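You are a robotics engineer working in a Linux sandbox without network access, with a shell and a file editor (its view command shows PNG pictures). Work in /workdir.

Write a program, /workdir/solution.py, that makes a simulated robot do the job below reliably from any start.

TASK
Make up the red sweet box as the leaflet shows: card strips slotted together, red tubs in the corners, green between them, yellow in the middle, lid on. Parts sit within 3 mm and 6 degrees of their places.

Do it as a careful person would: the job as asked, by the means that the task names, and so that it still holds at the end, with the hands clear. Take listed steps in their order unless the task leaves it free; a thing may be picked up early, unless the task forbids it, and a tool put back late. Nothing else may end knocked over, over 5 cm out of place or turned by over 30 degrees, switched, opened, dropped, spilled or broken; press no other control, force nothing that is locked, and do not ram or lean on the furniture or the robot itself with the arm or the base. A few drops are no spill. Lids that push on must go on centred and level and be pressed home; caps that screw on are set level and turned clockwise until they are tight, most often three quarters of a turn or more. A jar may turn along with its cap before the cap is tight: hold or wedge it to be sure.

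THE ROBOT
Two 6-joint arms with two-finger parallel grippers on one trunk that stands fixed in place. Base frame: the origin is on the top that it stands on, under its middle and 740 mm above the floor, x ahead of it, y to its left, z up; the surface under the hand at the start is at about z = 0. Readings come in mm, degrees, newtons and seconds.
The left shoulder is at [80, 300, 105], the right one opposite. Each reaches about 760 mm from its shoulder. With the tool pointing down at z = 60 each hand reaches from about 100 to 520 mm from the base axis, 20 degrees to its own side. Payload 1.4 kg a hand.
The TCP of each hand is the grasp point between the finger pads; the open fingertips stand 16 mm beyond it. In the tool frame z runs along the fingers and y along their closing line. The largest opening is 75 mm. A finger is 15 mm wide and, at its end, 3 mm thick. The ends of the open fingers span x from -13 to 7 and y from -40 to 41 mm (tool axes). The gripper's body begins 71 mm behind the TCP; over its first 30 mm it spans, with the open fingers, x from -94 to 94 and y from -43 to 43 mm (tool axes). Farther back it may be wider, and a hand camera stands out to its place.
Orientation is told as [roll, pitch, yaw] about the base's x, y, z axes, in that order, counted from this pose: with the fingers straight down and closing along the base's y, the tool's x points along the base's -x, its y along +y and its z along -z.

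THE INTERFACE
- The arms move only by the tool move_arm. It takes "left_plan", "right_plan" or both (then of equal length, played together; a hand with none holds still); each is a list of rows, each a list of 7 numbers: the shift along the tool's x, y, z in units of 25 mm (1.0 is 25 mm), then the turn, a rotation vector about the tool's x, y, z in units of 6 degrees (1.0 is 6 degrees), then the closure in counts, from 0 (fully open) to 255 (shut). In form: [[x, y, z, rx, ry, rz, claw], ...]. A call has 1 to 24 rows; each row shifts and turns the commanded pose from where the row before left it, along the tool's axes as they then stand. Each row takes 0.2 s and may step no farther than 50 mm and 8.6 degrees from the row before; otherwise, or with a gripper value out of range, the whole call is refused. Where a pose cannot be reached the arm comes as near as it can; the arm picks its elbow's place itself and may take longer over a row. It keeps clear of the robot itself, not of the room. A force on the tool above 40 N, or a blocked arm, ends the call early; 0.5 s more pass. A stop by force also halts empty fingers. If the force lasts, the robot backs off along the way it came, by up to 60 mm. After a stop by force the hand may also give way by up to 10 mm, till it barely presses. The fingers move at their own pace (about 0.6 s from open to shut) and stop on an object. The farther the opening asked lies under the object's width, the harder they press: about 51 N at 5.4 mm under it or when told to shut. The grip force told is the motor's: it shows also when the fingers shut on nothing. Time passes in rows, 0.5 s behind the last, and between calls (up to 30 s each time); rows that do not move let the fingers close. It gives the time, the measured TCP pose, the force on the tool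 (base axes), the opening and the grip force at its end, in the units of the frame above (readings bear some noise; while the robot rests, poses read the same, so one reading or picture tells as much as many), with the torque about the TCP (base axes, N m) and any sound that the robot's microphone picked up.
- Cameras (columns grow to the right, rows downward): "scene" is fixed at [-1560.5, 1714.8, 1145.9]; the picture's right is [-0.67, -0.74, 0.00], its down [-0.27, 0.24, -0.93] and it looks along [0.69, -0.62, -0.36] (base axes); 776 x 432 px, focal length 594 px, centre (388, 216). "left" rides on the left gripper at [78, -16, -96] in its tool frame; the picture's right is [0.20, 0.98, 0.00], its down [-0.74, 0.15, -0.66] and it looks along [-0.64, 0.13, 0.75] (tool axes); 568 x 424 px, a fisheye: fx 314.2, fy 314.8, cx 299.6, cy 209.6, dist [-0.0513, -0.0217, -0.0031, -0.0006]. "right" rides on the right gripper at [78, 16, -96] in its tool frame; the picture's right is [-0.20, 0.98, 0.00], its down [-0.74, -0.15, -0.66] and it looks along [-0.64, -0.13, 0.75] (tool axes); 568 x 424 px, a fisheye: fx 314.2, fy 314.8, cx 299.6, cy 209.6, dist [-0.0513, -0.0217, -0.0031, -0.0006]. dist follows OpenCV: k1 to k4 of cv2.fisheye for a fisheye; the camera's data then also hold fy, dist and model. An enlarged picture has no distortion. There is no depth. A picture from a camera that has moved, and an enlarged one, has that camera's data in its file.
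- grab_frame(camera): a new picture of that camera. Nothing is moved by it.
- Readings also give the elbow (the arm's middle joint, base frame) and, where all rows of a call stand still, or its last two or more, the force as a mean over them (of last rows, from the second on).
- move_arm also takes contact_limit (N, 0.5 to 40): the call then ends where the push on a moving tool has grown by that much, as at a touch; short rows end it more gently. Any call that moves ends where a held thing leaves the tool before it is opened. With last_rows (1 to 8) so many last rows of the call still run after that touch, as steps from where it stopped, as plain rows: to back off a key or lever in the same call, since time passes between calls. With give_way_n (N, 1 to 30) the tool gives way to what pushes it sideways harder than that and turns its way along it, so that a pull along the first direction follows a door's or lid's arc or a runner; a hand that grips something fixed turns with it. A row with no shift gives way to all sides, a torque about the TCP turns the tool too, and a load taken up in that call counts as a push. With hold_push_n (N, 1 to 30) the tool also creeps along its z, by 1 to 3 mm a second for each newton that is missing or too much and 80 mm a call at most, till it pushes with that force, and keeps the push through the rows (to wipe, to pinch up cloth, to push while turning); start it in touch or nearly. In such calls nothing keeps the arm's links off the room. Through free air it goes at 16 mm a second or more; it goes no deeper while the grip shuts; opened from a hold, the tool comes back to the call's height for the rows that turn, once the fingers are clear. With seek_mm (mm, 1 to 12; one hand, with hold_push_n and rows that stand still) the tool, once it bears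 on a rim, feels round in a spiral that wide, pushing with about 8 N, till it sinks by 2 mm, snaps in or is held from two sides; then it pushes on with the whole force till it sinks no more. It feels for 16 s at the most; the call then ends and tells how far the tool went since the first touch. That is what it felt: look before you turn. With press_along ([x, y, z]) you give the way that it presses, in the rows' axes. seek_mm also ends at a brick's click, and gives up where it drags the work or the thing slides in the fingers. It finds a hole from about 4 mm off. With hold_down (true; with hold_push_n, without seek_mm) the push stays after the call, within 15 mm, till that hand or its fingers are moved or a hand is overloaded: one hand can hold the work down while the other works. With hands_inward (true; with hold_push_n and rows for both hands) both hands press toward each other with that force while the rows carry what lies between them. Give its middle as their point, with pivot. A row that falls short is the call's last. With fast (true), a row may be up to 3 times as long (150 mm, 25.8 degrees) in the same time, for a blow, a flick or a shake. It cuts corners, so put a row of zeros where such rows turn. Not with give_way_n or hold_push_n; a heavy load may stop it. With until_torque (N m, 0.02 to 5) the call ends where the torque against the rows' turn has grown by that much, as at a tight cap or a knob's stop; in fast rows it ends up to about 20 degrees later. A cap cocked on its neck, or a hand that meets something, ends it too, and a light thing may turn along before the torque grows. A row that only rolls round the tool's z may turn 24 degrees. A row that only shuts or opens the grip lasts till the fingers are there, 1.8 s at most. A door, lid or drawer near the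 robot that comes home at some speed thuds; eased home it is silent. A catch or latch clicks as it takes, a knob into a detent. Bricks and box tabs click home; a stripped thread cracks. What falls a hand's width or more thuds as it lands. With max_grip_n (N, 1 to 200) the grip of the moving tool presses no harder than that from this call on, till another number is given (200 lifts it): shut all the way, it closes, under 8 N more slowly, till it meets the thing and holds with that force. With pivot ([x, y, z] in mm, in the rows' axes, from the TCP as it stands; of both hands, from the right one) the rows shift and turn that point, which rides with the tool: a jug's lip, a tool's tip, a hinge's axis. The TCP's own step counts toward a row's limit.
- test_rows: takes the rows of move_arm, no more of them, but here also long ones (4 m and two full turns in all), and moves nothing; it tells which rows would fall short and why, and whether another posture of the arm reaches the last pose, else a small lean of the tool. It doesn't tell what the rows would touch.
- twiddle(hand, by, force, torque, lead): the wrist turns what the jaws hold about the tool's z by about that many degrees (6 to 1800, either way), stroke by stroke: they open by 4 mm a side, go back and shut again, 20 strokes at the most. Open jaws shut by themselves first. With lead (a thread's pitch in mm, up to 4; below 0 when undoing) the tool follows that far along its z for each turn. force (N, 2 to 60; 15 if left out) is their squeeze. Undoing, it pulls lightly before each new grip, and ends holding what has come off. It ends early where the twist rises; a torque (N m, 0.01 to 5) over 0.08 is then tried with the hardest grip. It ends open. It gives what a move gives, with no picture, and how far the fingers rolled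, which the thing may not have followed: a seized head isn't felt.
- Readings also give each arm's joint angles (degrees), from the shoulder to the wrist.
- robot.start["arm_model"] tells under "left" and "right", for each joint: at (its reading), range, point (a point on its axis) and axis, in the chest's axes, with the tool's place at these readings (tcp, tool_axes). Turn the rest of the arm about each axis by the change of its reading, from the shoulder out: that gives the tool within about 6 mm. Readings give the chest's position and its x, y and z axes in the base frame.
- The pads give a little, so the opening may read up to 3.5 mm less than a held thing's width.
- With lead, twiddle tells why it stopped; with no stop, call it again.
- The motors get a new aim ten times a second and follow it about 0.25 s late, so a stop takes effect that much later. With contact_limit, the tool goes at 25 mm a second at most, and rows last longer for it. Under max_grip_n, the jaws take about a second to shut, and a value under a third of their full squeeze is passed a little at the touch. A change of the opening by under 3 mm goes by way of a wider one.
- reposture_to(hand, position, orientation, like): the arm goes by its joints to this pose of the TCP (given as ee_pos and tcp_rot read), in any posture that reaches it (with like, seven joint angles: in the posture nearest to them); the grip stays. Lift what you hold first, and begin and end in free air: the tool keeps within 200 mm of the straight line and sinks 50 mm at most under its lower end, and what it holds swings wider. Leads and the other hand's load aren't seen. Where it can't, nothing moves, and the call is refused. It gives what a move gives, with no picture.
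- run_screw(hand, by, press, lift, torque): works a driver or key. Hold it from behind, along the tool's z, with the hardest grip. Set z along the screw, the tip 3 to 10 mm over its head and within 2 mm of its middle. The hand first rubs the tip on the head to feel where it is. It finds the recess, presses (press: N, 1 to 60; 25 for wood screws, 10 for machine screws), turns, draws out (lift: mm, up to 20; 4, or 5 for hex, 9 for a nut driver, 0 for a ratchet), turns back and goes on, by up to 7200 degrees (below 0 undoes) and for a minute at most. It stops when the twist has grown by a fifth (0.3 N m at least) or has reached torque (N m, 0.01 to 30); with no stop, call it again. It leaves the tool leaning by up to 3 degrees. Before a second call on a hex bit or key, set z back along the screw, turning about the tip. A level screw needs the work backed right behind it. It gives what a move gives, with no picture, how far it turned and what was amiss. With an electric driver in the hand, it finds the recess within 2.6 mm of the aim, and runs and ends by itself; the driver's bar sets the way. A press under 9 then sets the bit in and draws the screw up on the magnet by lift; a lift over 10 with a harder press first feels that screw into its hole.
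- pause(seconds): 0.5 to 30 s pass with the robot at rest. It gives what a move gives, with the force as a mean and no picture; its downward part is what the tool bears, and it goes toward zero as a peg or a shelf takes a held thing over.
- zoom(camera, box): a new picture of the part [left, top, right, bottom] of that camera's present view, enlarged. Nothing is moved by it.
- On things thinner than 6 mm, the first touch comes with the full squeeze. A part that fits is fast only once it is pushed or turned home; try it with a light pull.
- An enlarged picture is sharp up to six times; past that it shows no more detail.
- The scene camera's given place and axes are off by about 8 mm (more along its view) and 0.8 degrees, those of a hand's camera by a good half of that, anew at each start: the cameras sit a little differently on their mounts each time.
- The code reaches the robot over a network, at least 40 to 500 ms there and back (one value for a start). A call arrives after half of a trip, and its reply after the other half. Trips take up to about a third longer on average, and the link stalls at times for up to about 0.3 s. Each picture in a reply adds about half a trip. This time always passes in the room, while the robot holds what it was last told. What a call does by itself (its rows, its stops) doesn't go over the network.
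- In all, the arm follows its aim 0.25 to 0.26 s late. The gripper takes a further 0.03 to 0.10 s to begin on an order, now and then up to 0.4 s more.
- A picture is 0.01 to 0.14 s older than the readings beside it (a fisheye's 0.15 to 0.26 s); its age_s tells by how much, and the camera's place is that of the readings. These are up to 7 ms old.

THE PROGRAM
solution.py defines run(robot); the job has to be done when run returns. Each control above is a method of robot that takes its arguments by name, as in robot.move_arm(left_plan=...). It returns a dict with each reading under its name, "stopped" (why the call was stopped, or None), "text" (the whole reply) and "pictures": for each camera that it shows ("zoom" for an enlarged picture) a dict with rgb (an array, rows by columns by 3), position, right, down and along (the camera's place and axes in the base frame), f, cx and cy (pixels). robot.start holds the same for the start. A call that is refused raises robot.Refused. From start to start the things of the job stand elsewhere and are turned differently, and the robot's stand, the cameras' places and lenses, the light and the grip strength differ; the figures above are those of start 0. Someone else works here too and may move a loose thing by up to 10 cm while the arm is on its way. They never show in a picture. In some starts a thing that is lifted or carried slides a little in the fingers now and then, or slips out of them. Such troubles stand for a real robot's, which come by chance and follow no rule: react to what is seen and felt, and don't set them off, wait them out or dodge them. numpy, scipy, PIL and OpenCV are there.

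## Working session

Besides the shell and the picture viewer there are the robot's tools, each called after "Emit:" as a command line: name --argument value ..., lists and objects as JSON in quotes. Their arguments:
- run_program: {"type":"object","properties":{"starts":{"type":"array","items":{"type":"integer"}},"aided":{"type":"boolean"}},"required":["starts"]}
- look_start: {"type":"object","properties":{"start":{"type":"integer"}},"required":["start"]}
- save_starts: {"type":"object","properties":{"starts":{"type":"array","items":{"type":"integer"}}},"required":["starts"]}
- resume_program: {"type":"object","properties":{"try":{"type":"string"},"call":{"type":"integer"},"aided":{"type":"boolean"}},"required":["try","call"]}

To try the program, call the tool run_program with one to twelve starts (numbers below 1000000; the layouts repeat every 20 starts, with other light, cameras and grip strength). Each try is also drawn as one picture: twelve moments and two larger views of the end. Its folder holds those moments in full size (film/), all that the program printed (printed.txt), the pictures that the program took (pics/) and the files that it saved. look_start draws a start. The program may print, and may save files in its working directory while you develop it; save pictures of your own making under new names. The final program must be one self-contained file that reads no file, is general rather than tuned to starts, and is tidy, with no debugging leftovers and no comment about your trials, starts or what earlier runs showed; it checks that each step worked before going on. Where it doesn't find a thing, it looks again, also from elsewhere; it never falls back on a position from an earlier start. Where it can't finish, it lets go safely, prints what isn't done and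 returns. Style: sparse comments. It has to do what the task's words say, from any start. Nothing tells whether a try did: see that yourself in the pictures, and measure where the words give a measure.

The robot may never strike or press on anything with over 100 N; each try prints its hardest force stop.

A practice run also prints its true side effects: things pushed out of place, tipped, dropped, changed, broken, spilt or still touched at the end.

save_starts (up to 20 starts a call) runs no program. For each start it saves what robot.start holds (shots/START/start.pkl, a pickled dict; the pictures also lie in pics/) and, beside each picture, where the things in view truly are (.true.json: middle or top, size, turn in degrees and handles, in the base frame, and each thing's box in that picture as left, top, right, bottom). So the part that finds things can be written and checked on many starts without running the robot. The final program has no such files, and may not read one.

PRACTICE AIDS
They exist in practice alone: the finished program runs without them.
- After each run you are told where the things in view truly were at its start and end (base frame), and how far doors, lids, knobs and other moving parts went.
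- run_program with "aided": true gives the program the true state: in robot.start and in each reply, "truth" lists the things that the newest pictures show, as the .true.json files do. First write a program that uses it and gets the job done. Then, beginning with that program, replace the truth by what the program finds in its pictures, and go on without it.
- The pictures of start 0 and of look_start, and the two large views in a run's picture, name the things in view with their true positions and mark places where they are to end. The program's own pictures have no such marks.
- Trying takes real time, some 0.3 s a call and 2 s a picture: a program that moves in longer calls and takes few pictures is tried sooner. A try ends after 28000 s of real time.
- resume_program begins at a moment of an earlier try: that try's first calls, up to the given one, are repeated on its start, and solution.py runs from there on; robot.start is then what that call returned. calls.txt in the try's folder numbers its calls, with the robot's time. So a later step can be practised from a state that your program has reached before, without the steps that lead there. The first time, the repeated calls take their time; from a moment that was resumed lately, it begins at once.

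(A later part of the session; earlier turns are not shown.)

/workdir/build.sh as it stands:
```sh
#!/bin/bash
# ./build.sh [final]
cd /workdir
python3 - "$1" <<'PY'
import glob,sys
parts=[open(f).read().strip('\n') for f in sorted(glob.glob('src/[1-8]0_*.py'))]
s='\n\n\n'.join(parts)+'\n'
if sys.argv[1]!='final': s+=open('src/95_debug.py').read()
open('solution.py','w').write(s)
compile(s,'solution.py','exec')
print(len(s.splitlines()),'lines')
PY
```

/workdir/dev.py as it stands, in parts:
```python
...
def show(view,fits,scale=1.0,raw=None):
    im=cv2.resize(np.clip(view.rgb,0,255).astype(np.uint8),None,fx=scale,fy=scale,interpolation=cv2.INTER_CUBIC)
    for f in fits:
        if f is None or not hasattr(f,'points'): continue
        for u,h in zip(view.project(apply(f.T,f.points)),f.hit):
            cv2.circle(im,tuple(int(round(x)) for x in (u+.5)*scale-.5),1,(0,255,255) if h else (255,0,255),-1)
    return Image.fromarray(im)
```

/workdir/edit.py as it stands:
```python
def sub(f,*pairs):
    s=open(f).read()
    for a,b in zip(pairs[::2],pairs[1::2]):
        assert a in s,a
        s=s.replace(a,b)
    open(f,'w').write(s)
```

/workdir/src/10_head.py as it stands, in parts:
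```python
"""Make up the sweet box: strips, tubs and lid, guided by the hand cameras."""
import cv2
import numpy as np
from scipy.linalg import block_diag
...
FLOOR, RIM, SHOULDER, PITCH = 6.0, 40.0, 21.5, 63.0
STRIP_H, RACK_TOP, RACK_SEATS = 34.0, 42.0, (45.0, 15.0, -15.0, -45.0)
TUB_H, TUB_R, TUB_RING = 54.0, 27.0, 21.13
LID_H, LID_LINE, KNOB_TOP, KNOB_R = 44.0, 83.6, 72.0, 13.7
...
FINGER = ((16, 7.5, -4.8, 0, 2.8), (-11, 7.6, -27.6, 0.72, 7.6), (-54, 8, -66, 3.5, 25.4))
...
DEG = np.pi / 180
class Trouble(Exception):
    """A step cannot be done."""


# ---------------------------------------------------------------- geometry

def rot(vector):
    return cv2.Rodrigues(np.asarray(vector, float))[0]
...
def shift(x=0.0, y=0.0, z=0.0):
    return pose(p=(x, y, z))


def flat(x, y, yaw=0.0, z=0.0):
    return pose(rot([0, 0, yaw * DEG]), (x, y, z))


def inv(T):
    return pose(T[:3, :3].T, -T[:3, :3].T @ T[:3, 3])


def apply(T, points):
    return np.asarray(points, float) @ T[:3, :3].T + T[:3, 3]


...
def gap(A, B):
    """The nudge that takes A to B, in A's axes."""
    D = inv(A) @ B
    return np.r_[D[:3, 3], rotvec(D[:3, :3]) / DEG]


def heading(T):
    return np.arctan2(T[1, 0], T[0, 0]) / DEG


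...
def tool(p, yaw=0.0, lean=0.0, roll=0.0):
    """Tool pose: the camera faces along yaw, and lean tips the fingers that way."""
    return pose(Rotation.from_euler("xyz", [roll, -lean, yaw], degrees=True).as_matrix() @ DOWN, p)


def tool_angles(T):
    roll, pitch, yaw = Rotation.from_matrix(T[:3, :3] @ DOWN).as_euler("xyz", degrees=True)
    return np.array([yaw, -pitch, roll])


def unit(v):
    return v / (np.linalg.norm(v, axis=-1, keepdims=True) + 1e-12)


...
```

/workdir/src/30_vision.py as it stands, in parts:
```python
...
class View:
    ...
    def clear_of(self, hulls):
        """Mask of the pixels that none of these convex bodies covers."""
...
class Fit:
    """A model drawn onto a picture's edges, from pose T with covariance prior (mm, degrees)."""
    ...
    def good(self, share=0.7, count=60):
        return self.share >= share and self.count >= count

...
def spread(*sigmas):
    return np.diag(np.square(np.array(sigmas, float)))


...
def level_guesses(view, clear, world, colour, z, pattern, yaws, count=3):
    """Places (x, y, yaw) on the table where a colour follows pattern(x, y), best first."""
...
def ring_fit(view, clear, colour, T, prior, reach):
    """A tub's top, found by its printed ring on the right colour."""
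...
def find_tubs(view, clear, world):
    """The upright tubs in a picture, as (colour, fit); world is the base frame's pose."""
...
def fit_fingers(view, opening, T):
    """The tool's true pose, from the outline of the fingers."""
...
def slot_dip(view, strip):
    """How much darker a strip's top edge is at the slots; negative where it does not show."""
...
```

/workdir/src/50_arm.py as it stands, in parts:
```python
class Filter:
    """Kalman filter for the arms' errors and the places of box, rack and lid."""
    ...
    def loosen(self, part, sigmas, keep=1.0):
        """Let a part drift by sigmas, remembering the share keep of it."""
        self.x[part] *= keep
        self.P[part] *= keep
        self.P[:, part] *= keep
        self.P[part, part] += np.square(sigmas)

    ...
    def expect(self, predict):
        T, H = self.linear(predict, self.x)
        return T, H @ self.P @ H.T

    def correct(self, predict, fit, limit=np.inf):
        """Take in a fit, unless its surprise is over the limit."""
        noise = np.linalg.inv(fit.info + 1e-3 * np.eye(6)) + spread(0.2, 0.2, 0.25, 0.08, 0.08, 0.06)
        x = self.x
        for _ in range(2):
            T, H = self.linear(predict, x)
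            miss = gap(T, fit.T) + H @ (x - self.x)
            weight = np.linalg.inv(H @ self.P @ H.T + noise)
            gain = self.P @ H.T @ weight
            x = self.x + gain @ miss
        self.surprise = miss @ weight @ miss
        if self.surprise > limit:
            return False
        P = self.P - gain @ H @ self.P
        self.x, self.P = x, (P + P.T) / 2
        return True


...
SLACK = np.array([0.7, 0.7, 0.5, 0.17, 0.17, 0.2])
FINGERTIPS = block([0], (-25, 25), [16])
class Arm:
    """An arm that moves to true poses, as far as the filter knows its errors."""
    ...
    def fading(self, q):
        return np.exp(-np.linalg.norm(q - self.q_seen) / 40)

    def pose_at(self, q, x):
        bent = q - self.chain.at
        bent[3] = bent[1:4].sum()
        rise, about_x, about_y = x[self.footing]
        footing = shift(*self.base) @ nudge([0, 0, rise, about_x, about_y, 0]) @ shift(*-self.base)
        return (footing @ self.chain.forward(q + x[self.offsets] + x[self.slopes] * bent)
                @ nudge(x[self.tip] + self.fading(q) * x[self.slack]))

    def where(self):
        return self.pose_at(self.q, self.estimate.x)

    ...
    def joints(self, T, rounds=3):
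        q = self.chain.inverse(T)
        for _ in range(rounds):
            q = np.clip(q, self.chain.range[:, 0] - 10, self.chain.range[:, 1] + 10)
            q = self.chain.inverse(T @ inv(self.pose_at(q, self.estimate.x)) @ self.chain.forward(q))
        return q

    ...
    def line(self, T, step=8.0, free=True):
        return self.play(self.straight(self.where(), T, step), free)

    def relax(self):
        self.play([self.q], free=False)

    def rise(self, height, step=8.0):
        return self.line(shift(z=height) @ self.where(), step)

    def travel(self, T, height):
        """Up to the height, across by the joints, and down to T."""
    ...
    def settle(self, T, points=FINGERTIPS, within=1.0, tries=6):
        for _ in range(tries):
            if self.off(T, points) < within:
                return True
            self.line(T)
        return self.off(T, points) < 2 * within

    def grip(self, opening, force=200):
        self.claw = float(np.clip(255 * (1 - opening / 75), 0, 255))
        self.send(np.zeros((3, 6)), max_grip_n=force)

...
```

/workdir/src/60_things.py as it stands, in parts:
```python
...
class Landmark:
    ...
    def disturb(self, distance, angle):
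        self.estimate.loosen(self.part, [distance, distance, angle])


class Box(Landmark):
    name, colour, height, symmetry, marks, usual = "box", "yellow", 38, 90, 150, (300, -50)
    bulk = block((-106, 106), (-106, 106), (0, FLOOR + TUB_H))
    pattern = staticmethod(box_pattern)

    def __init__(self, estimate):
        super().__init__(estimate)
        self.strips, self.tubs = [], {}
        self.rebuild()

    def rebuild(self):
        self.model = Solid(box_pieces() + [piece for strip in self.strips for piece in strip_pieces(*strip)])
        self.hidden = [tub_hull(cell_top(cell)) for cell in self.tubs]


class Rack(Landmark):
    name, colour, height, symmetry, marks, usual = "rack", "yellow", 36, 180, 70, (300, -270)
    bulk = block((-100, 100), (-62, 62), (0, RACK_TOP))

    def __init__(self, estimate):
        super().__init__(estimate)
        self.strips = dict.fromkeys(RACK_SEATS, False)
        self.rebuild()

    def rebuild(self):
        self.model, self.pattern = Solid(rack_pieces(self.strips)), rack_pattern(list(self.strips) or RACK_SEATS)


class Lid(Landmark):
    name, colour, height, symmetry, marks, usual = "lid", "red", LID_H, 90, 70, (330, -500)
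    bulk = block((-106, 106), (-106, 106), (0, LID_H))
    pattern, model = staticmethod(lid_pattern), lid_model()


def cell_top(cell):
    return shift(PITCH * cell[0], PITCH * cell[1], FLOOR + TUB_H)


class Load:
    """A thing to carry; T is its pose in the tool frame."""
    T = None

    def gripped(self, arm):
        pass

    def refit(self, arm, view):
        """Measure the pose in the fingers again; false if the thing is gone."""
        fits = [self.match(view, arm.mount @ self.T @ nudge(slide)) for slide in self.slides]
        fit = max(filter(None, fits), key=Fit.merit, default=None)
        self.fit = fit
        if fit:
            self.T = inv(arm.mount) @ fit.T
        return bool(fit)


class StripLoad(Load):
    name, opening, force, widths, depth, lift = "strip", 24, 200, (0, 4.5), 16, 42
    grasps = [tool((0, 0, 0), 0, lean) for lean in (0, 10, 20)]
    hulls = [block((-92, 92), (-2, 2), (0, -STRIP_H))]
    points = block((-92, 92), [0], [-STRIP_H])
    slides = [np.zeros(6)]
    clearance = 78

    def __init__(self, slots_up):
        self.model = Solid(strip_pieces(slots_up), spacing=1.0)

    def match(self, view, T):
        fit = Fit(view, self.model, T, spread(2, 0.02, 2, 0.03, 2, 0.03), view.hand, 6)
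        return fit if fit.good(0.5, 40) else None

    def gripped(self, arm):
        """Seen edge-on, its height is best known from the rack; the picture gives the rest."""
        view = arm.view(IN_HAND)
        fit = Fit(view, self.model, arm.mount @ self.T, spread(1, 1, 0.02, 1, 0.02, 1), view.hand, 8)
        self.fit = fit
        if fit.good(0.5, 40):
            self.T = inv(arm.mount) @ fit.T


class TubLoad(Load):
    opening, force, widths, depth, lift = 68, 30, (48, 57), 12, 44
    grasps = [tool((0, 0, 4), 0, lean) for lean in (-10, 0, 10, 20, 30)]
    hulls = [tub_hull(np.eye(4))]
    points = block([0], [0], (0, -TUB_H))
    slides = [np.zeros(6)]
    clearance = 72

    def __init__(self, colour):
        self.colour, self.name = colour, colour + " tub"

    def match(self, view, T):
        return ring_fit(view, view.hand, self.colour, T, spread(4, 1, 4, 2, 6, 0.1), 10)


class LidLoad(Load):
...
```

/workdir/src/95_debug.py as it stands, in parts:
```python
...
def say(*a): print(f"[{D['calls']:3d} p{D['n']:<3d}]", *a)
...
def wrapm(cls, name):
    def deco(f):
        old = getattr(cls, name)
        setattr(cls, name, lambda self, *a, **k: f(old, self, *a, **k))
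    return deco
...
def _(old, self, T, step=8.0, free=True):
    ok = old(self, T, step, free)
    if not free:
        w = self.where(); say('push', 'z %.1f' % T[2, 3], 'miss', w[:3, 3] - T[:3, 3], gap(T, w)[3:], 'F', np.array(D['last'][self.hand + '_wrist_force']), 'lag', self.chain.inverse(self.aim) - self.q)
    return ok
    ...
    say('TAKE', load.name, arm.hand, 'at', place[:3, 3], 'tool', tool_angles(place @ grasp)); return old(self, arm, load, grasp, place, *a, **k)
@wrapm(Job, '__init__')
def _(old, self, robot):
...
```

```bash
cd /workdir && cat > src/70_job.py <<'EOF'
# ---------------------------------------------------------------- seeing and handling

# Places to look from, about an arm's base: radius, azimuth and the hand's turn, inward.
LOOKOUTS = ((200, 10, 0), (260, 60, -25), (230, -45, 15), (370, 25, 0), (370, -25, 0),
            (380, 60, 0), (240, -30, 80), (240, 45, -80), (330, -65, 0))
LOOK_HEIGHT = 120.0


class Bench:
    """What the robot knows of the table, and the moves that all steps share."""

    def __init__(self, robot):
        self.robot, self.estimate = robot, Filter()
        self.arms = self.left, self.right = [Arm(robot, hand, self.estimate) for hand in ("left", "right")]
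        self.box, self.rack, self.lid = (kind(self.estimate) for kind in (Box, Rack, Lid))
        self.tubs, self.busy = [], list(self.arms)

    # ---- moving

    def use(self, arm):
        for other in self.busy:
            if other is not arm:
                other.travel(tool((200, 470 * other.side, 125), 50 * other.side), 125)
        self.busy = [arm]

    def safe_height(self, arm, T):
        if arm.load is None:
            return 105
        return arm.load.clearance + T[2, 3] - apply(T @ arm.load.T, arm.load.points)[:, 2].min()

    def go(self, arm, T):
        """Travel to T above everything on the table, with the other arm out of the way."""
        self.use(arm)
        arm.travel(T, self.safe_height(arm, T))

    def overlook(self, arm, spot, turn=0.0, lean=0.0):
        """Go where the hand's camera has a good view of a spot on the table."""
        way = np.asarray(spot[:2]) - arm.base[:2]
        yaw = np.arctan2(way[1], way[0]) / DEG + turn
        way = way - 35 * flat(0, 0, yaw)[:2, 0]
        way = unit(way) * np.clip(np.linalg.norm(way), 175, 410)
        if arm.load:
            lean = tool_angles(inv(arm.load.T))[1]
        T = tool((*(arm.base[:2] + way), LOOK_HEIGHT), yaw, lean)
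        self.go(arm, shift(z=max(self.safe_height(arm, T) - LOOK_HEIGHT, 0)) @ T)

    def lookouts(self, arm, spot):
        """Visit the arm's lookouts, the nearest to a spot first."""
        stops = [(arm.base[:2] + (radius + 35) * flat(0, 0, -arm.side * azimuth)[:2, 0], -arm.side * turn)
                 for radius, azimuth, turn in LOOKOUTS]
        for place, turn in sorted(stops, key=lambda stop: np.linalg.norm(stop[0] - spot[:2])):
            self.overlook(arm, place, turn)
            yield

    # ---- looking

    def sight(self, arm, thing, view=None):
        """Find a landmark in a picture and learn from it; false if it does not show."""
        view = view or arm.view()
        estimate, world = self.estimate, arm.world()
        held = [apply(arm.mount @ arm.load.T, hull) for hull in arm.load.hulls] if arm.load else []
        clear = view.hand & view.clear_of(held)
        keep = min(arm.fading(arm.q), 0.95)
        estimate.loosen(arm.slack, SLACK * np.sqrt(1 - keep ** 2), keep)
        arm.q_seen = arm.q

        def predict(x):
            return arm.mount @ inv(arm.pose_at(arm.q, x)) @ flat(*x[thing.part])

        def match(T, prior, reach):
            hidden = [apply(T, hull) for hull in thing.hidden]
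            return Fit(view, thing.model, T, prior, clear & view.clear_of(hidden), reach)

        fit = None
        if thing.known:
            T, doubt = estimate.expect(predict)
            reach = np.clip(3 * np.sqrt(np.trace(doubt[:3, :3])), 6, 14)
            fit = match(T, 4 * doubt + spread(3, 3, 1.5, 0.5, 0.5, 1.5), reach)
        if not (fit and fit.good(0.7, 50)):
            if thing is not self.box and self.box.known:
                clear = clear & view.clear_of([apply(world @ self.box.place(), self.box.bulk)])
            yaws = estimate.x[thing.part][2] + np.arange(-thing.symmetry / 2, thing.symmetry / 2, 5)
            guesses = level_guesses(view, clear, world, thing.colour, thing.height, thing.pattern, yaws)
            fits = [match(world @ flat(*guess), spread(12, 12, 15, 3, 3, 5), 14) for guess in guesses]
            fits = [match(fit.T, spread(5, 5, 5, 2, 2, 2), 5) for fit in fits if fit.good(0.5, 30)]
            fit = max(fits, key=Fit.merit, default=None)
            if not (fit and fit.good(0.75, thing.marks)):
                return False
            place = inv(world) @ fit.T
            estimate.x[thing.part] = *place[:2, 3], heading(place)
            thing.disturb(100, 30)
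            thing.known = True
        if not estimate.correct(predict, fit, thing.roughness, limit=30):
            thing.disturb(20, 8)
            estimate.correct(predict, fit, thing.roughness)
        self.fit = fit
        return True

    def find(self, arm, thing):
        """Look for a landmark where it was last, then from everywhere else."""
        spot = thing.place()[:2, 3] if thing.known else np.array(thing.usual)
        self.overlook(arm, spot)
        if not (self.sight(arm, thing) or any(self.sight(arm, thing) for _ in self.lookouts(arm, spot))):
            raise Trouble(f"the {thing.name} is not to be seen")

    def notice_tubs(self, arm, view):
        """Bring the list of loose tubs up to date; gives those in the picture."""
        world, placed = arm.world(), self.placed_tubs()
        seen = [Tub(colour, (inv(world) @ fit.T)[:3, 3]) for colour, fit in find_tubs(view, view.hand, world)]
        seen = [tub for tub in seen if all(tub.apart(top) > 20 for top in placed)]
        self.tubs = [old for old in self.tubs if all(old.apart(tub.top) > 45 for tub in seen)] + seen
        return seen

    def placed_tubs(self):
        return [(self.box.place() @ cell_top(cell))[:3, 3] for cell in self.box.tubs]

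    # ---- planning

    def comfort(self, arm, T, lift):
        """How well an arm works from T up to lift above it; minus infinity if not at all."""
        q = arm.joints(T, 1)
        room = min(arm.chain.room(q), arm.chain.room(arm.joints(shift(z=lift) @ T, 1)))
        body = apply(T, [(85, -16 * arm.side, -90), (-15, 70, -80), (-15, -70, -80), (-90, 0, -80)])
        posts = np.array([self.left.base, self.right.base, (0, 0, 0)])
        space = np.linalg.norm(body[:, None, :2] - posts[:, :2], axis=2).min()
        if room < 1.5 or space < 55:
            return -np.inf
        return min(room, 7) + min(space, 100) / 8 - abs(q[5]) / 60 - abs(tool_angles(T)[1] - 5) / 25

    def crowding(self, T, opening):
        """A penalty for open fingers at T coming near the tubs around them."""
        tops = [top for top in self.placed_tubs() + [tub.top for tub in self.tubs]
                if 25 < np.linalg.norm(top[:2] - T[:2, 3]) < 120]
        low, high = np.array(FINGER[:2])
        cuts = [low + s * (high - low) for s in np.linspace(0, 1, 10)]
        corners = apply(T, [(x, side * (opening / 2 + y), z) for z, near, far, inner, outer in cuts
                            for x, y in ((near, outer), (far, inner + 1.5)) for side in (-1, 1)])
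        space = min((np.linalg.norm(corner[:2] - top[:2]) - TUB_R for top in tops for corner in corners
                     if corner[2] < top[2] + 2), default=99)
        return np.inf if space < 0.5 else max(8 - space, 0)

    def options(self, load, places):
        """For each arm and grasp, the best of these equal poses of the load, as (score, index)."""
        result = {}
        for k, grasp in enumerate(load.grasps):
            poses = [place @ grasp for place in places]
            penalties = [self.crowding(T, load.opening) if isinstance(load, TubLoad) else 0 for T in poses]
            for arm in self.arms:
                result[arm, k] = max((self.comfort(arm, T, load.lift) - penalty, index)
                                     for index, (T, penalty) in enumerate(zip(poses, penalties)))
        return result

    def best_way(self, source, target):
        """The best way to carry between two sets of options."""
        return max((Way(score + target[arm, k][0] + (arm in self.busy), arm, k, index)
                    for (arm, k), (score, index) in source.items()), key=lambda way: way.score)

    # ---- taking and putting

    def take(self, arm, load, grasp, place, locate):
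        """Grip the load at place; locate(view) gives its pose afresh, or None."""
        def look():
            now = locate(arm.view())
            if now is None or np.abs(gap(place, now)).max() > 25:
                raise Trouble(f"the {load.name} is not where it was")
            return now @ grasp

        self.go(arm, shift(z=load.depth + 28) @ place @ grasp)
        arm.grip(load.opening)
        goal = look()
        arm.settle(shift(z=load.depth + 7) @ goal, within=1.5)
        arm.line(goal, 5)
        for _ in range(3):
            goal = look()
            if arm.off(goal, FINGERTIPS) < 1.5:
                break
            if arm.off(goal, FINGERTIPS) > 6:
                raise Trouble(f"the {load.name} is not between the fingers")
            arm.settle(goal)
        arm.relax()
        before = arm.where()
        arm.grip(0, load.force)
        if not load.widths[0] <= arm.opening <= load.widths[1]:
            arm.grip(load.opening)
            raise Trouble(f"the fingers missed the {load.name}")
        load.T = inv(before) @ goal @ inv(grasp)
        load.T[1, 3] -= apply(load.T, grasp[:3, 3])[1]
        arm.load = load
        load.gripped(arm)
        arm.rise(load.lift, 5)

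    def check_load(self, arm, view=None):
        load = arm.load
        if arm.opening < load.widths[0] or not load.refit(arm, view):
            arm.load = None
            raise Slipped(f"the {load.name} has slipped from the fingers")

    def align(self, arm, thing, seat, height):
        """Bring the load over its seat in a landmark, by sight; gives the tool's goal or None."""
        load = arm.load
        for _ in range(5):
            view = arm.view()
            self.check_load(arm, view)
            if not self.sight(arm, thing, view):
                return None
            goal, points = thing.place() @ seat @ inv(load.T), apply(load.T, load.points)
            off = arm.off(shift(z=height) @ goal, points)
            if off > 25:
                return None
            if arm.settle(shift(z=height) @ goal, points, 1.0) and off < 2.5:
                return goal
        return None

    def lower(self, arm, goal, stages):
        """Go down by stages; false if the load meets something above its seat."""
        for height in stages:
            arm.line(shift(z=height) @ goal, 3, free=height > 5)
            if arm.where()[2, 3] - goal[2, 3] > max(height, 0) + 3.5:
                return False
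        return True

    def put(self, arm, thing, seats):
        """Set the load into one of these equal seats of a landmark and let go; gives that seat."""
        load = arm.load
        for _ in range(4):
            poses = [thing.place() @ seat @ inv(load.T) for seat in seats]
            scores = [self.comfort(arm, T, load.lift - 8) - isinstance(load, TubLoad) * min(self.crowding(T, 62), 20)
                      for T in poses]
            if max(scores) == -np.inf:
                break
            seat = seats[np.argmax(scores)]
            self.go(arm, shift(z=load.lift) @ poses[np.argmax(scores)])
            goal = self.align(arm, thing, seat, load.hover)
            if goal is None:
                self.find(arm, thing)
            elif self.lower(arm, goal, load.stages):
                self.release(arm)
                thing.disturb(1, 0.5)
                return seat
            else:
                arm.line(shift(z=load.lift) @ goal, 5)
                thing.disturb(3, 1)
        raise Trouble(f"the {load.name} does not go into its place")

    def release(self, arm):
        load, arm.load = arm.load, None
        arm.relax()
        arm.grip(load.release)
        arm.rise(load.depth + 16, 6)


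Way = namedtuple("Way", "score arm grasp index")
EOF
cat > src/80_steps.py <<'EOF'
# ---------------------------------------------------------------- the steps

CELLS = {(i, j): ("yellow", "green", "red")[abs(i) + abs(j)] for i in (-1, 0, 1) for j in (-1, 0, 1)}
TUB_YAWS = [flat(0, 0, 45 * k + turn) for k in (1, 3, 5, 7) for turn in (0, -12, 12, 45)]


class Job(Bench):
    def find_fingers(self, arm):
        for _ in range(3):
            arm.grip(75)
            fit = fit_fingers(arm.view(), arm.opening, arm.mount)
            if fit.good(0.75, 100):
                arm.mount = fit.T
                return
            next(self.lookouts(arm, np.random.uniform(-500, 500, 2)))
        raise Trouble(f"the {arm.hand} camera does not show the fingers")

    def calibrate(self, arm):
        """Views of the box from several sides tell the filter how the arm is bent."""
        self.find(arm, self.box)
        for turn, lean in ((-55, 10), (55, -5), (0, 20)):
            self.overlook(arm, self.box.place()[:2, 3], turn, lean)
            self.sight(arm, self.box)

    # ---- strips

    def read_rack(self):
        """Which strips stand slots up: their top edge is broken at the slots."""
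        arm, rack = self.right, self.rack
        self.find(arm, rack)
        for turn in (50, -50, 0, 80):
            self.overlook(arm, rack.place()[:2, 3], turn)
            view = arm.view()
            rack.known = False
            if self.sight(arm, rack, view):
                dips = {seat: slot_dip(view, arm.world() @ rack.place() @ shift(y=seat, z=RACK_TOP))
                        for seat in RACK_SEATS}
                least, second, third, _ = sorted(dips.values())
                if least >= 0 and second < 0.2 and third > 0.33:
                    rack.strips = {seat: dip > 0.3 for seat, dip in dips.items()}
                    rack.rebuild()
                    return
        raise Trouble("the strips in the rack cannot be told apart")

    def insert_strip(self, slots_up, offset):
        rack, box, load = self.rack, self.box, StripLoad(slots_up)
        seat = max((seat for seat, kind in rack.strips.items() if kind == slots_up), key=abs)
        turns = [flat(0, 0, 0), flat(0, 0, 180)]
        sources = [shift(y=seat, z=RACK_TOP) @ turn for turn in turns]
        seats = [flat(0, 0, 0 if slots_up else 90) @ shift(y=offset, z=RIM) @ turn for turn in turns]
        way = self.best_way(self.options(load, [rack.place() @ T for T in sources]),
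                            self.options(load, [box.place() @ T for T in seats]))
        if way.score == -np.inf:
            raise Trouble("no arm reaches both rack and box")
        arm, source = way.arm, sources[way.index]
        self.take(arm, load, load.grasps[way.grasp], rack.place() @ source,
                  lambda view: rack.place() @ source if self.sight(arm, rack, view) else None)
        del rack.strips[seat]
        rack.rebuild()
        rack.disturb(1, 0.5)
        box.strips.append((slots_up, self.put(arm, box, seats)))
        box.rebuild()

    # ---- tubs

    def gather(self, cells):
        """Look around until a loose tub is known for each of these cells."""
        def enough():
            return not Counter(CELLS[cell] for cell in cells) - Counter(tub.colour for tub in self.tubs)

        spot = self.tubs[-1].top if self.tubs else np.array([250, 250])
        for arm in self.arms:
            for _ in () if enough() else self.lookouts(arm, spot):
                self.notice_tubs(arm, arm.view())
                if enough():
                    return
        if not enough():
            raise Trouble("a tub is not to be seen")

    def choose_tub(self, cells):
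        """The next move as (tub, cell, way); the cell that is hardest to serve comes first."""
        tops = {cell: self.box.place() @ cell_top(cell) for cell in CELLS if cell not in self.box.tubs}
        sources = {tub: self.options(TubLoad(tub.colour), [shift(*tub.top) @ turn for turn in TUB_YAWS])
                   for tub in self.tubs if tub.colour in {CELLS[cell] for cell in cells}}
        targets = {cell: self.options(TubLoad("red"), [T @ turn for turn in TUB_YAWS]) for cell, T in tops.items()}

        def free(cell, tub):
            return all(other is tub or other.apart(tops[cell][:3, 3]) > 52 for other in self.tubs)

        moves = []
        for cell in cells:
            ways = [(tub, cell, self.best_way(source, targets[cell])) for tub, source in sources.items()
                    if tub.colour == CELLS[cell] and free(cell, tub)]
            if ways:
                moves.append(max(ways, key=lambda move: move[2].score))
        if not moves:
            raise Trouble("the empty cells are blocked")
        tub, cell, way = min(moves, key=lambda move: move[2].score)
        if way.score == -np.inf:
            # No arm reaches both: pass the tub on through another cell.
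            relays = [(tub, via, self.best_way(source, targets[via])) for tub, source in sources.items()
                      for via in tops if tub.colour == CELLS[cell] and via != cell and free(via, None)
                      and self.best_way(targets[via], targets[cell]).score > -np.inf]
            tub, cell, way = max(relays + [(tub, cell, way)], key=lambda move: move[2].score)
        if way.score == -np.inf:
            raise Trouble(f"no arm can bring a {tub.colour} tub to its cell")
        return tub, cell, way

    def move_tub(self, cells):
        self.gather(cells)
        tub, cell, way = self.choose_tub(cells)
        arm, box, load, turn = way.arm, self.box, TubLoad(tub.colour), TUB_YAWS[way.index]
        grasp = load.grasps[way.grasp]

        def locate(view):
            self.tubs = [other for other in self.tubs if other.apart(tub.top) > 25]
            for now in self.notice_tubs(arm, view):
                place = shift(*now.top) @ turn
                if now.colour == tub.colour and now.apart(tub.top) < 25:
                    return place if self.crowding(place @ grasp, load.opening) < np.inf else None
            return None

        self.take(arm, load, grasp, shift(*tub.top) @ turn, locate)
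        self.tubs = [other for other in self.tubs if other.apart(tub.top) > 25]
        self.put(arm, box, [cell_top(cell) @ turn for turn in TUB_YAWS])
        box.tubs[cell] = tub.colour
        self.check_tubs(arm, [cell])

    def check_tubs(self, arm, cells):
        """Measure the tubs in these cells; one that sits wrong counts as loose again."""
        box = self.box
        box.rebuild()
        view = arm.view()
        if not self.sight(arm, box, view):
            self.find(arm, box)
            view = arm.view()
        for cell in cells:
            T = arm.world() @ box.place() @ cell_top(cell)
            fit = ring_fit(view, view.hand, box.tubs[cell], T, spread(4, 4, 2, 2, 2, 0.1), 10)
            miss = gap(T, fit.T) if fit else np.full(6, np.inf)
            self.miss = miss
            if box.tubs[cell] != CELLS[cell] or np.hypot(*miss[:2]) > 2 or abs(miss[2]) > 3:
                del box.tubs[cell]
                box.rebuild()
                self.notice_tubs(arm, view)

    def fill(self, colours):
        for _ in range(20):
            cells = [cell for cell, colour in CELLS.items() if colour in colours and cell not in self.box.tubs]
            if not cells:
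                return
            self.persist(self.move_tub, cells)
        raise Trouble("the tubs do not stay in their cells")

    # ---- lid

    def close_box(self):
        box, lid, load = self.box, self.lid, LidLoad()
        self.find(self.right, lid)
        turns = [flat(0, 0, 90 * k) for k in range(4)]
        seats = [shift(z=SHOULDER) @ turn for turn in turns]
        way = self.best_way(self.options(load, [lid.place() @ shift(z=SHOULDER) @ T for T in turns]),
                            self.options(load, [box.place() @ T for T in seats]))
        if way.score == -np.inf:
            raise Trouble("no arm reaches both lid and box")
        arm, turn = way.arm, turns[way.index]
        self.take(arm, load, load.grasps[way.grasp], lid.place() @ turn,
                  lambda view: lid.place() @ turn if self.sight(arm, lid, view) else None)
        self.put(arm, box, seats)
        self.overlook(arm, box.place()[:2, 3])
        self.sight(arm, box)

    # ---- the whole

    def persist(self, step, *arguments):
        for attempts_left in range(4, -1, -1):
            try:
                return step(*arguments)
            except Trouble as trouble:
                self.trouble = trouble
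                if not attempts_left or any(arm.load for arm in self.arms):
                    raise

    def run(self):
        for arm in self.arms:
            self.persist(self.find_fingers, arm)
        for arm in self.arms:
            self.persist(self.calibrate, arm)
        self.persist(self.read_rack)
        for slots_up in (True, False):
            for offset in (PITCH / 2, -PITCH / 2):
                self.persist(self.insert_strip, slots_up, offset)
        self.fill(("green", "yellow"))
        self.fill(("green", "yellow", "red"))
        self.persist(self.close_box)
        self.use(None)


def run(robot):
    Job(robot).run()
EOF
python3 - <<'EOF'
from edit import sub
sub('src/10_head.py','import cv2\n','from collections import Counter, namedtuple\n\nimport cv2\n','''    """A step cannot be done."""
''','''    """A step cannot be done."""


class Slipped(Trouble):
    """The load has left the fingers."""
''')
sub('src/50_arm.py','def correct(self, predict, fit, limit=np.inf):','def correct(self, predict, fit, roughness, limit=np.inf):',
'spread(0.2, 0.2, 0.25, 0.08, 0.08, 0.06)','spread(0.2, 0.2, 0.25, 0.08, 0.08, 0.06) * roughness ** 2')
sub('src/60_things.py','''"box", "yellow", 38, 90, 150, (300, -50)
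''','''"box", "yellow", 38, 90, 150, (300, -50)
    roughness = 1.0
''','''"rack", "yellow", 36, 180, 70, (300, -270)
''','''"rack", "yellow", 36, 180, 90, (300, -270)
    roughness = 2.2
''','''"lid", "red", LID_H, 90, 70, (330, -500)
''','''"lid", "red", LID_H, 90, 70, (330, -500)
    roughness = 1.6
''','''class Load:''','''class Tub:
    """A loose upright tub, known by the middle of its top."""

    def __init__(self, colour, top):
        self.colour, self.top = colour, top

    def apart(self, point):
        return np.linalg.norm(self.top[:2] - point[:2])


IN_HAND = (200, 0, 400, 200)


class Load:''',
'''    clearance = 78
''','''    clearance, hover, stages, release = 78, 40, (33, 24, 10, 0, -7), 20
''','''    def gripped(self, arm):
        """Seen''','''    def refit(self, arm, view):
        return super().refit(arm, arm.view(IN_HAND))

    def gripped(self, arm):
        """Seen''',
'''    clearance = 72

    def __init__(self, colour)''','''    clearance, hover, stages, release = 72, 40, (26, 12, 3, -2), 64

    def __init__(self, colour)''',
'''    clearance = 72

    def match''','''    clearance, hover, stages, release = 72, 44, (34, 24, 12, 0, -8, -16, -24), 50

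    def match''')
sub('src/95_debug.py',"@wrapm(Job, '__init__')","""@wrapm(Job, 'check_tubs')
def _(old, self, arm, cells):
    old(self, arm, cells); say('CHECK', cells, self.miss, [c in self.box.tubs for c in cells])
@wrapm(Job, 'notice_tubs')
def _(old, self, arm, view):
    seen = old(self, arm, view); say('tubs', ' '.join(f'{t.colour[0]}{t.top.round().astype(int)}'.replace(' ', ',').replace(',,', ',') for t in seen), 'known', len(self.tubs)); return seen
@wrapm(Job, 'persist')
def _(old, self, step, *a):
    def logged(*a):
        try: return step(*a)
        except Trouble as t: say('TROUBLE', t); raise
    return old(self, logged, *a)
@wrapm(Job, 'release')
def _(old, self, arm):
    say('RELEASE', arm.load.name, 'tool', tool_angles(arm.where()), 'load in box', gap(self.box.place(), arm.where() @ arm.load.T)[:5]); old(self, arm)
@wrapm(Job, '__init__')""","    if not free:\n","    if step == 3:\n")
EOF
./build.sh
```

```text
1462 lines
```

Emit:
run_program --starts '[6]'

```text
start 6: the program ran to its end; ended at 839 s after 452 calls; force stops 0; side effects: gift lid is still touched; picture: runs/011_start6/film.png
truly, at the start (base frame, mm): red sweet box middle [297.0, -51.0, 20.0], turned -87.0 degrees; slotted card strip middle [282.0, -216.0, 25.0], turned 5.0 degrees; slotted card strip middle [285.0, -246.0, 25.0], turned 5.0 degrees; slotted card strip middle [287.0, -276.0, 25.0], turned 5.0 degrees; slotted card strip middle [290.0, -306.0, 25.0], turned 5.0 degrees; pistachio tub middle [230.0, 318.0, 35.0], turned -117.0 degrees; red date tub middle [227.0, 234.0, 35.0], turned -70.0 degrees; red date tub middle [224.0, 150.0, 35.0], turned -73.0 degrees; kumquat tub middle [314.0, 315.0, 35.0], turned -76.0 degrees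; pistachio tub middle [311.0, 231.0, 35.0], turned -79.0 degrees; red date tub middle [308.0, 147.0, 35.0], turned -82.0 degrees; pistachio tub middle [398.0, 312.0, 35.0], turned -85.0 degrees; pistachio tub middle [395.0, 228.0, 35.0], turned -88.0 degrees; red date tub middle [384.0, 156.0, 35.0], turned -7.0 degrees; sweet box lid middle [425.0, -523.0, 36.0], turned -96.0 degrees; white tub tray middle [311.0, 231.0, 7.0], turned -92.0 degrees
truly, at the end (base frame, mm): red sweet box middle [297.0, -51.0, 20.0], turned -87.0 degrees; slotted card strip middle [295.0, -20.0, 23.0], turned 3.0 degrees; slotted card strip middle [298.0, -83.0, 23.0], turned 3.0 degrees; slotted card strip middle [328.0, -50.0, 23.0], turned 93.0 degrees; slotted card strip middle [265.0, -52.0, 23.0], turned 93.0 degrees; pistachio tub middle [234.0, -54.0, 33.0], turned -179.0 degrees; red date tub middle [358.0, 16.0, 33.0], turned -21.0 degrees; red date tub middle [231.0, 7.0, 33.0], turned -81.0 degrees; kumquat tub middle [296.0, -50.0, 33.0], turned -23.0 degrees; pistachio tub middle [301.0, -115.0, 33.0], turned -133.0 degrees; red date tub middle [236.0, -118.0, 33.0], turned 180.0 degrees; pistachio tub middle [360.0, -48.0, 33.0], turned -127.0 degrees; pistachio tub middle [293.0, 12.0, 33.0], turned -109.0 degrees; red date tub middle [363.0, -111.0, 33.0], turned -15.0 degrees; sweet box lid middle [200.0, -597.0, 101.0], turned -131.0 degrees; white tub tray middle [310.0, 231.0, 7.0], turned -92.0 degrees
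rue]
[414 p101] sight r lid 1.00/141 surprise 5 [ 430.4 -519.1   -5.9] change [ 430.6 -519.5    3.    -0.3   -0.3   -6. ]
[414 p101] TAKE lid right at [ 430.4 -519.1    0. ] tool [-35.9  20.   -0. ]
[416 p101] grip 50 -> 49.9 0.1 moved [-0.   0.3  0.4  0.   0.  -0. ]
[417 p102] sight r lid 1.00/127 surprise 3 [ 429.6 -520.    -6.2] change [-0.8 -1.3  0.5 -0.2  0.2  0. ]
[418 p102] settle 11.0 -> 0.5 in 1
[420 p103] sight r lid 1.00/128 surprise 9 [ 428.8 -521.1   -6.4] change [-0.9 -1.1  0.4  0.   0.  -0. ]
[426 p103] settle 2.7 -> 1.4 in 6
[427 p104] sight r lid 1.00/126 surprise 15 [ 429.1 -520.6   -6.3] change [ 0.3  0.9  0.2  0.  -0.   0.1]
[429 p104] grip 0 -> 27.0 33.5 moved [-0.2  0.2  0.1 -0.1 -0.1 -0. ]
[432 p105] load lid 0.90/112 [-0.5 -0.7  0.3 -0.3  0.2 -2.3]
[432 p105] sight r box NOT FOUND
[434 p106] sight r box NOT FOUND
[436 p107] sight r box NOT FOUND
[438 p108] sight r box NOT FOUND
[440 p109] sight r box NOT FOUND
[442 p110] sight r box NOT FOUND
[444 p111] sight r box NOT FOUND
[446 p112] sight r box NOT FOUND
[448 p113] sight r box NOT FOUND
[450 p114] sight r box NOT FOUND
[452 p115] sight r box NOT FOUND
[452 p115] TROUBLE the box is not to be seen
Traceback (most recent call last):
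  File "solution.py", line 1458, in run
    try: _run(Spy(robot))
         ~~~~^^^^^^^^^^^^
  File "solution.py", line 1362, in run
    Job(robot).run()
    ~~~~~~~~~~~~~~^^
  File "solution.py", line 1357, in run
    self.persist(self.close_box)
    ~~~~~~~~~~~~^^^^^^^^^^^^^^^^
  File "solution.py", line 1381, in <lambda>
    setattr(cls, name, lambda self, *a, **k: f(old, self, *a, **k))
                                             ~^^^^^^^^^^^^^^^^^^^^
  File "solution.py", line 1449, in _
    return old(self, logged, *a)
  File "solution.py", line 1340, in persist
    return step(*arguments)
  File "solution.py", line 1447, in logged
    try: return step(*a)
                ~~~~^^^^
  File "solution.py", line 1331, in close_box
    self.put(arm, box, seats)
    ~~~~~~~~^^^^^^^^^^^^^^^^^
  File "solution.py", line 1143, in put
    self.find(arm, thing)
    ~~~~~~~~~^^^^^^^^^^^^
  File "solution.py", line 1012, in find
    raise Trouble(f"the {thing.name} is not to be seen")
<run_path>.Trouble: the box is not to be seen

[452 p115] left offsets [-0.5 -0.2  0.1  1.2  0.6  2.9] footing [-4.4  0.2 -0.6] tip [-1.1  0.5  0.8  0.3  0.1 -0.1]
[452 p115] right offsets [-0.5  0.8  0.  -1.1 -2.3 -1.3] footing [-0.1 -0.2 -1. ] tip [-0.9  0.  -1.1 -0.3  0.  -0. ]
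```

```bash
cd /workdir; ls; wc -l src/*; cat build.sh
```

```text
build.sh
dev.py
edit.py
fitgeo.py
geo.py
kin.py
pics
runs
sheet.py
shots
solution.py
src
start0
t1.py
t10.py
t11.py
t12.py
t12b.py
t13.py
t14.py
t15.py
t15b.py
t16.py
t16b.py
t17.py
t18.py
t19.py
t2.py
t20.py
t21.py
t22.py
t23.py
t3.py
t4.py
t5.py
t6.py
t7.py
t8.py
t9.py
tmp
  109 src/10_head.py
  130 src/20_models.py
  266 src/30_vision.py
   53 src/40_kinematics.py
  201 src/50_arm.py
  141 src/60_things.py
  252 src/70_job.py
  200 src/80_steps.py
  100 src/95_debug.py
   48 src/base0.py
 1500 total
#!/bin/bash
# ./build.sh [final]
cd /workdir
python3 - "$1" <<'PY'
import glob,sys
parts=[open(f).read().strip('\n') for f in sorted(glob.glob('src/[1-8]0_*.py'))]
s='\n\n\n'.join(parts)+'\n'
if sys.argv[1]!='final': s+=open('src/95_debug.py').read()
open('solution.py','w').write(s)
compile(s,'solution.py','exec')
print(len(s.splitlines()),'lines')
PY
```

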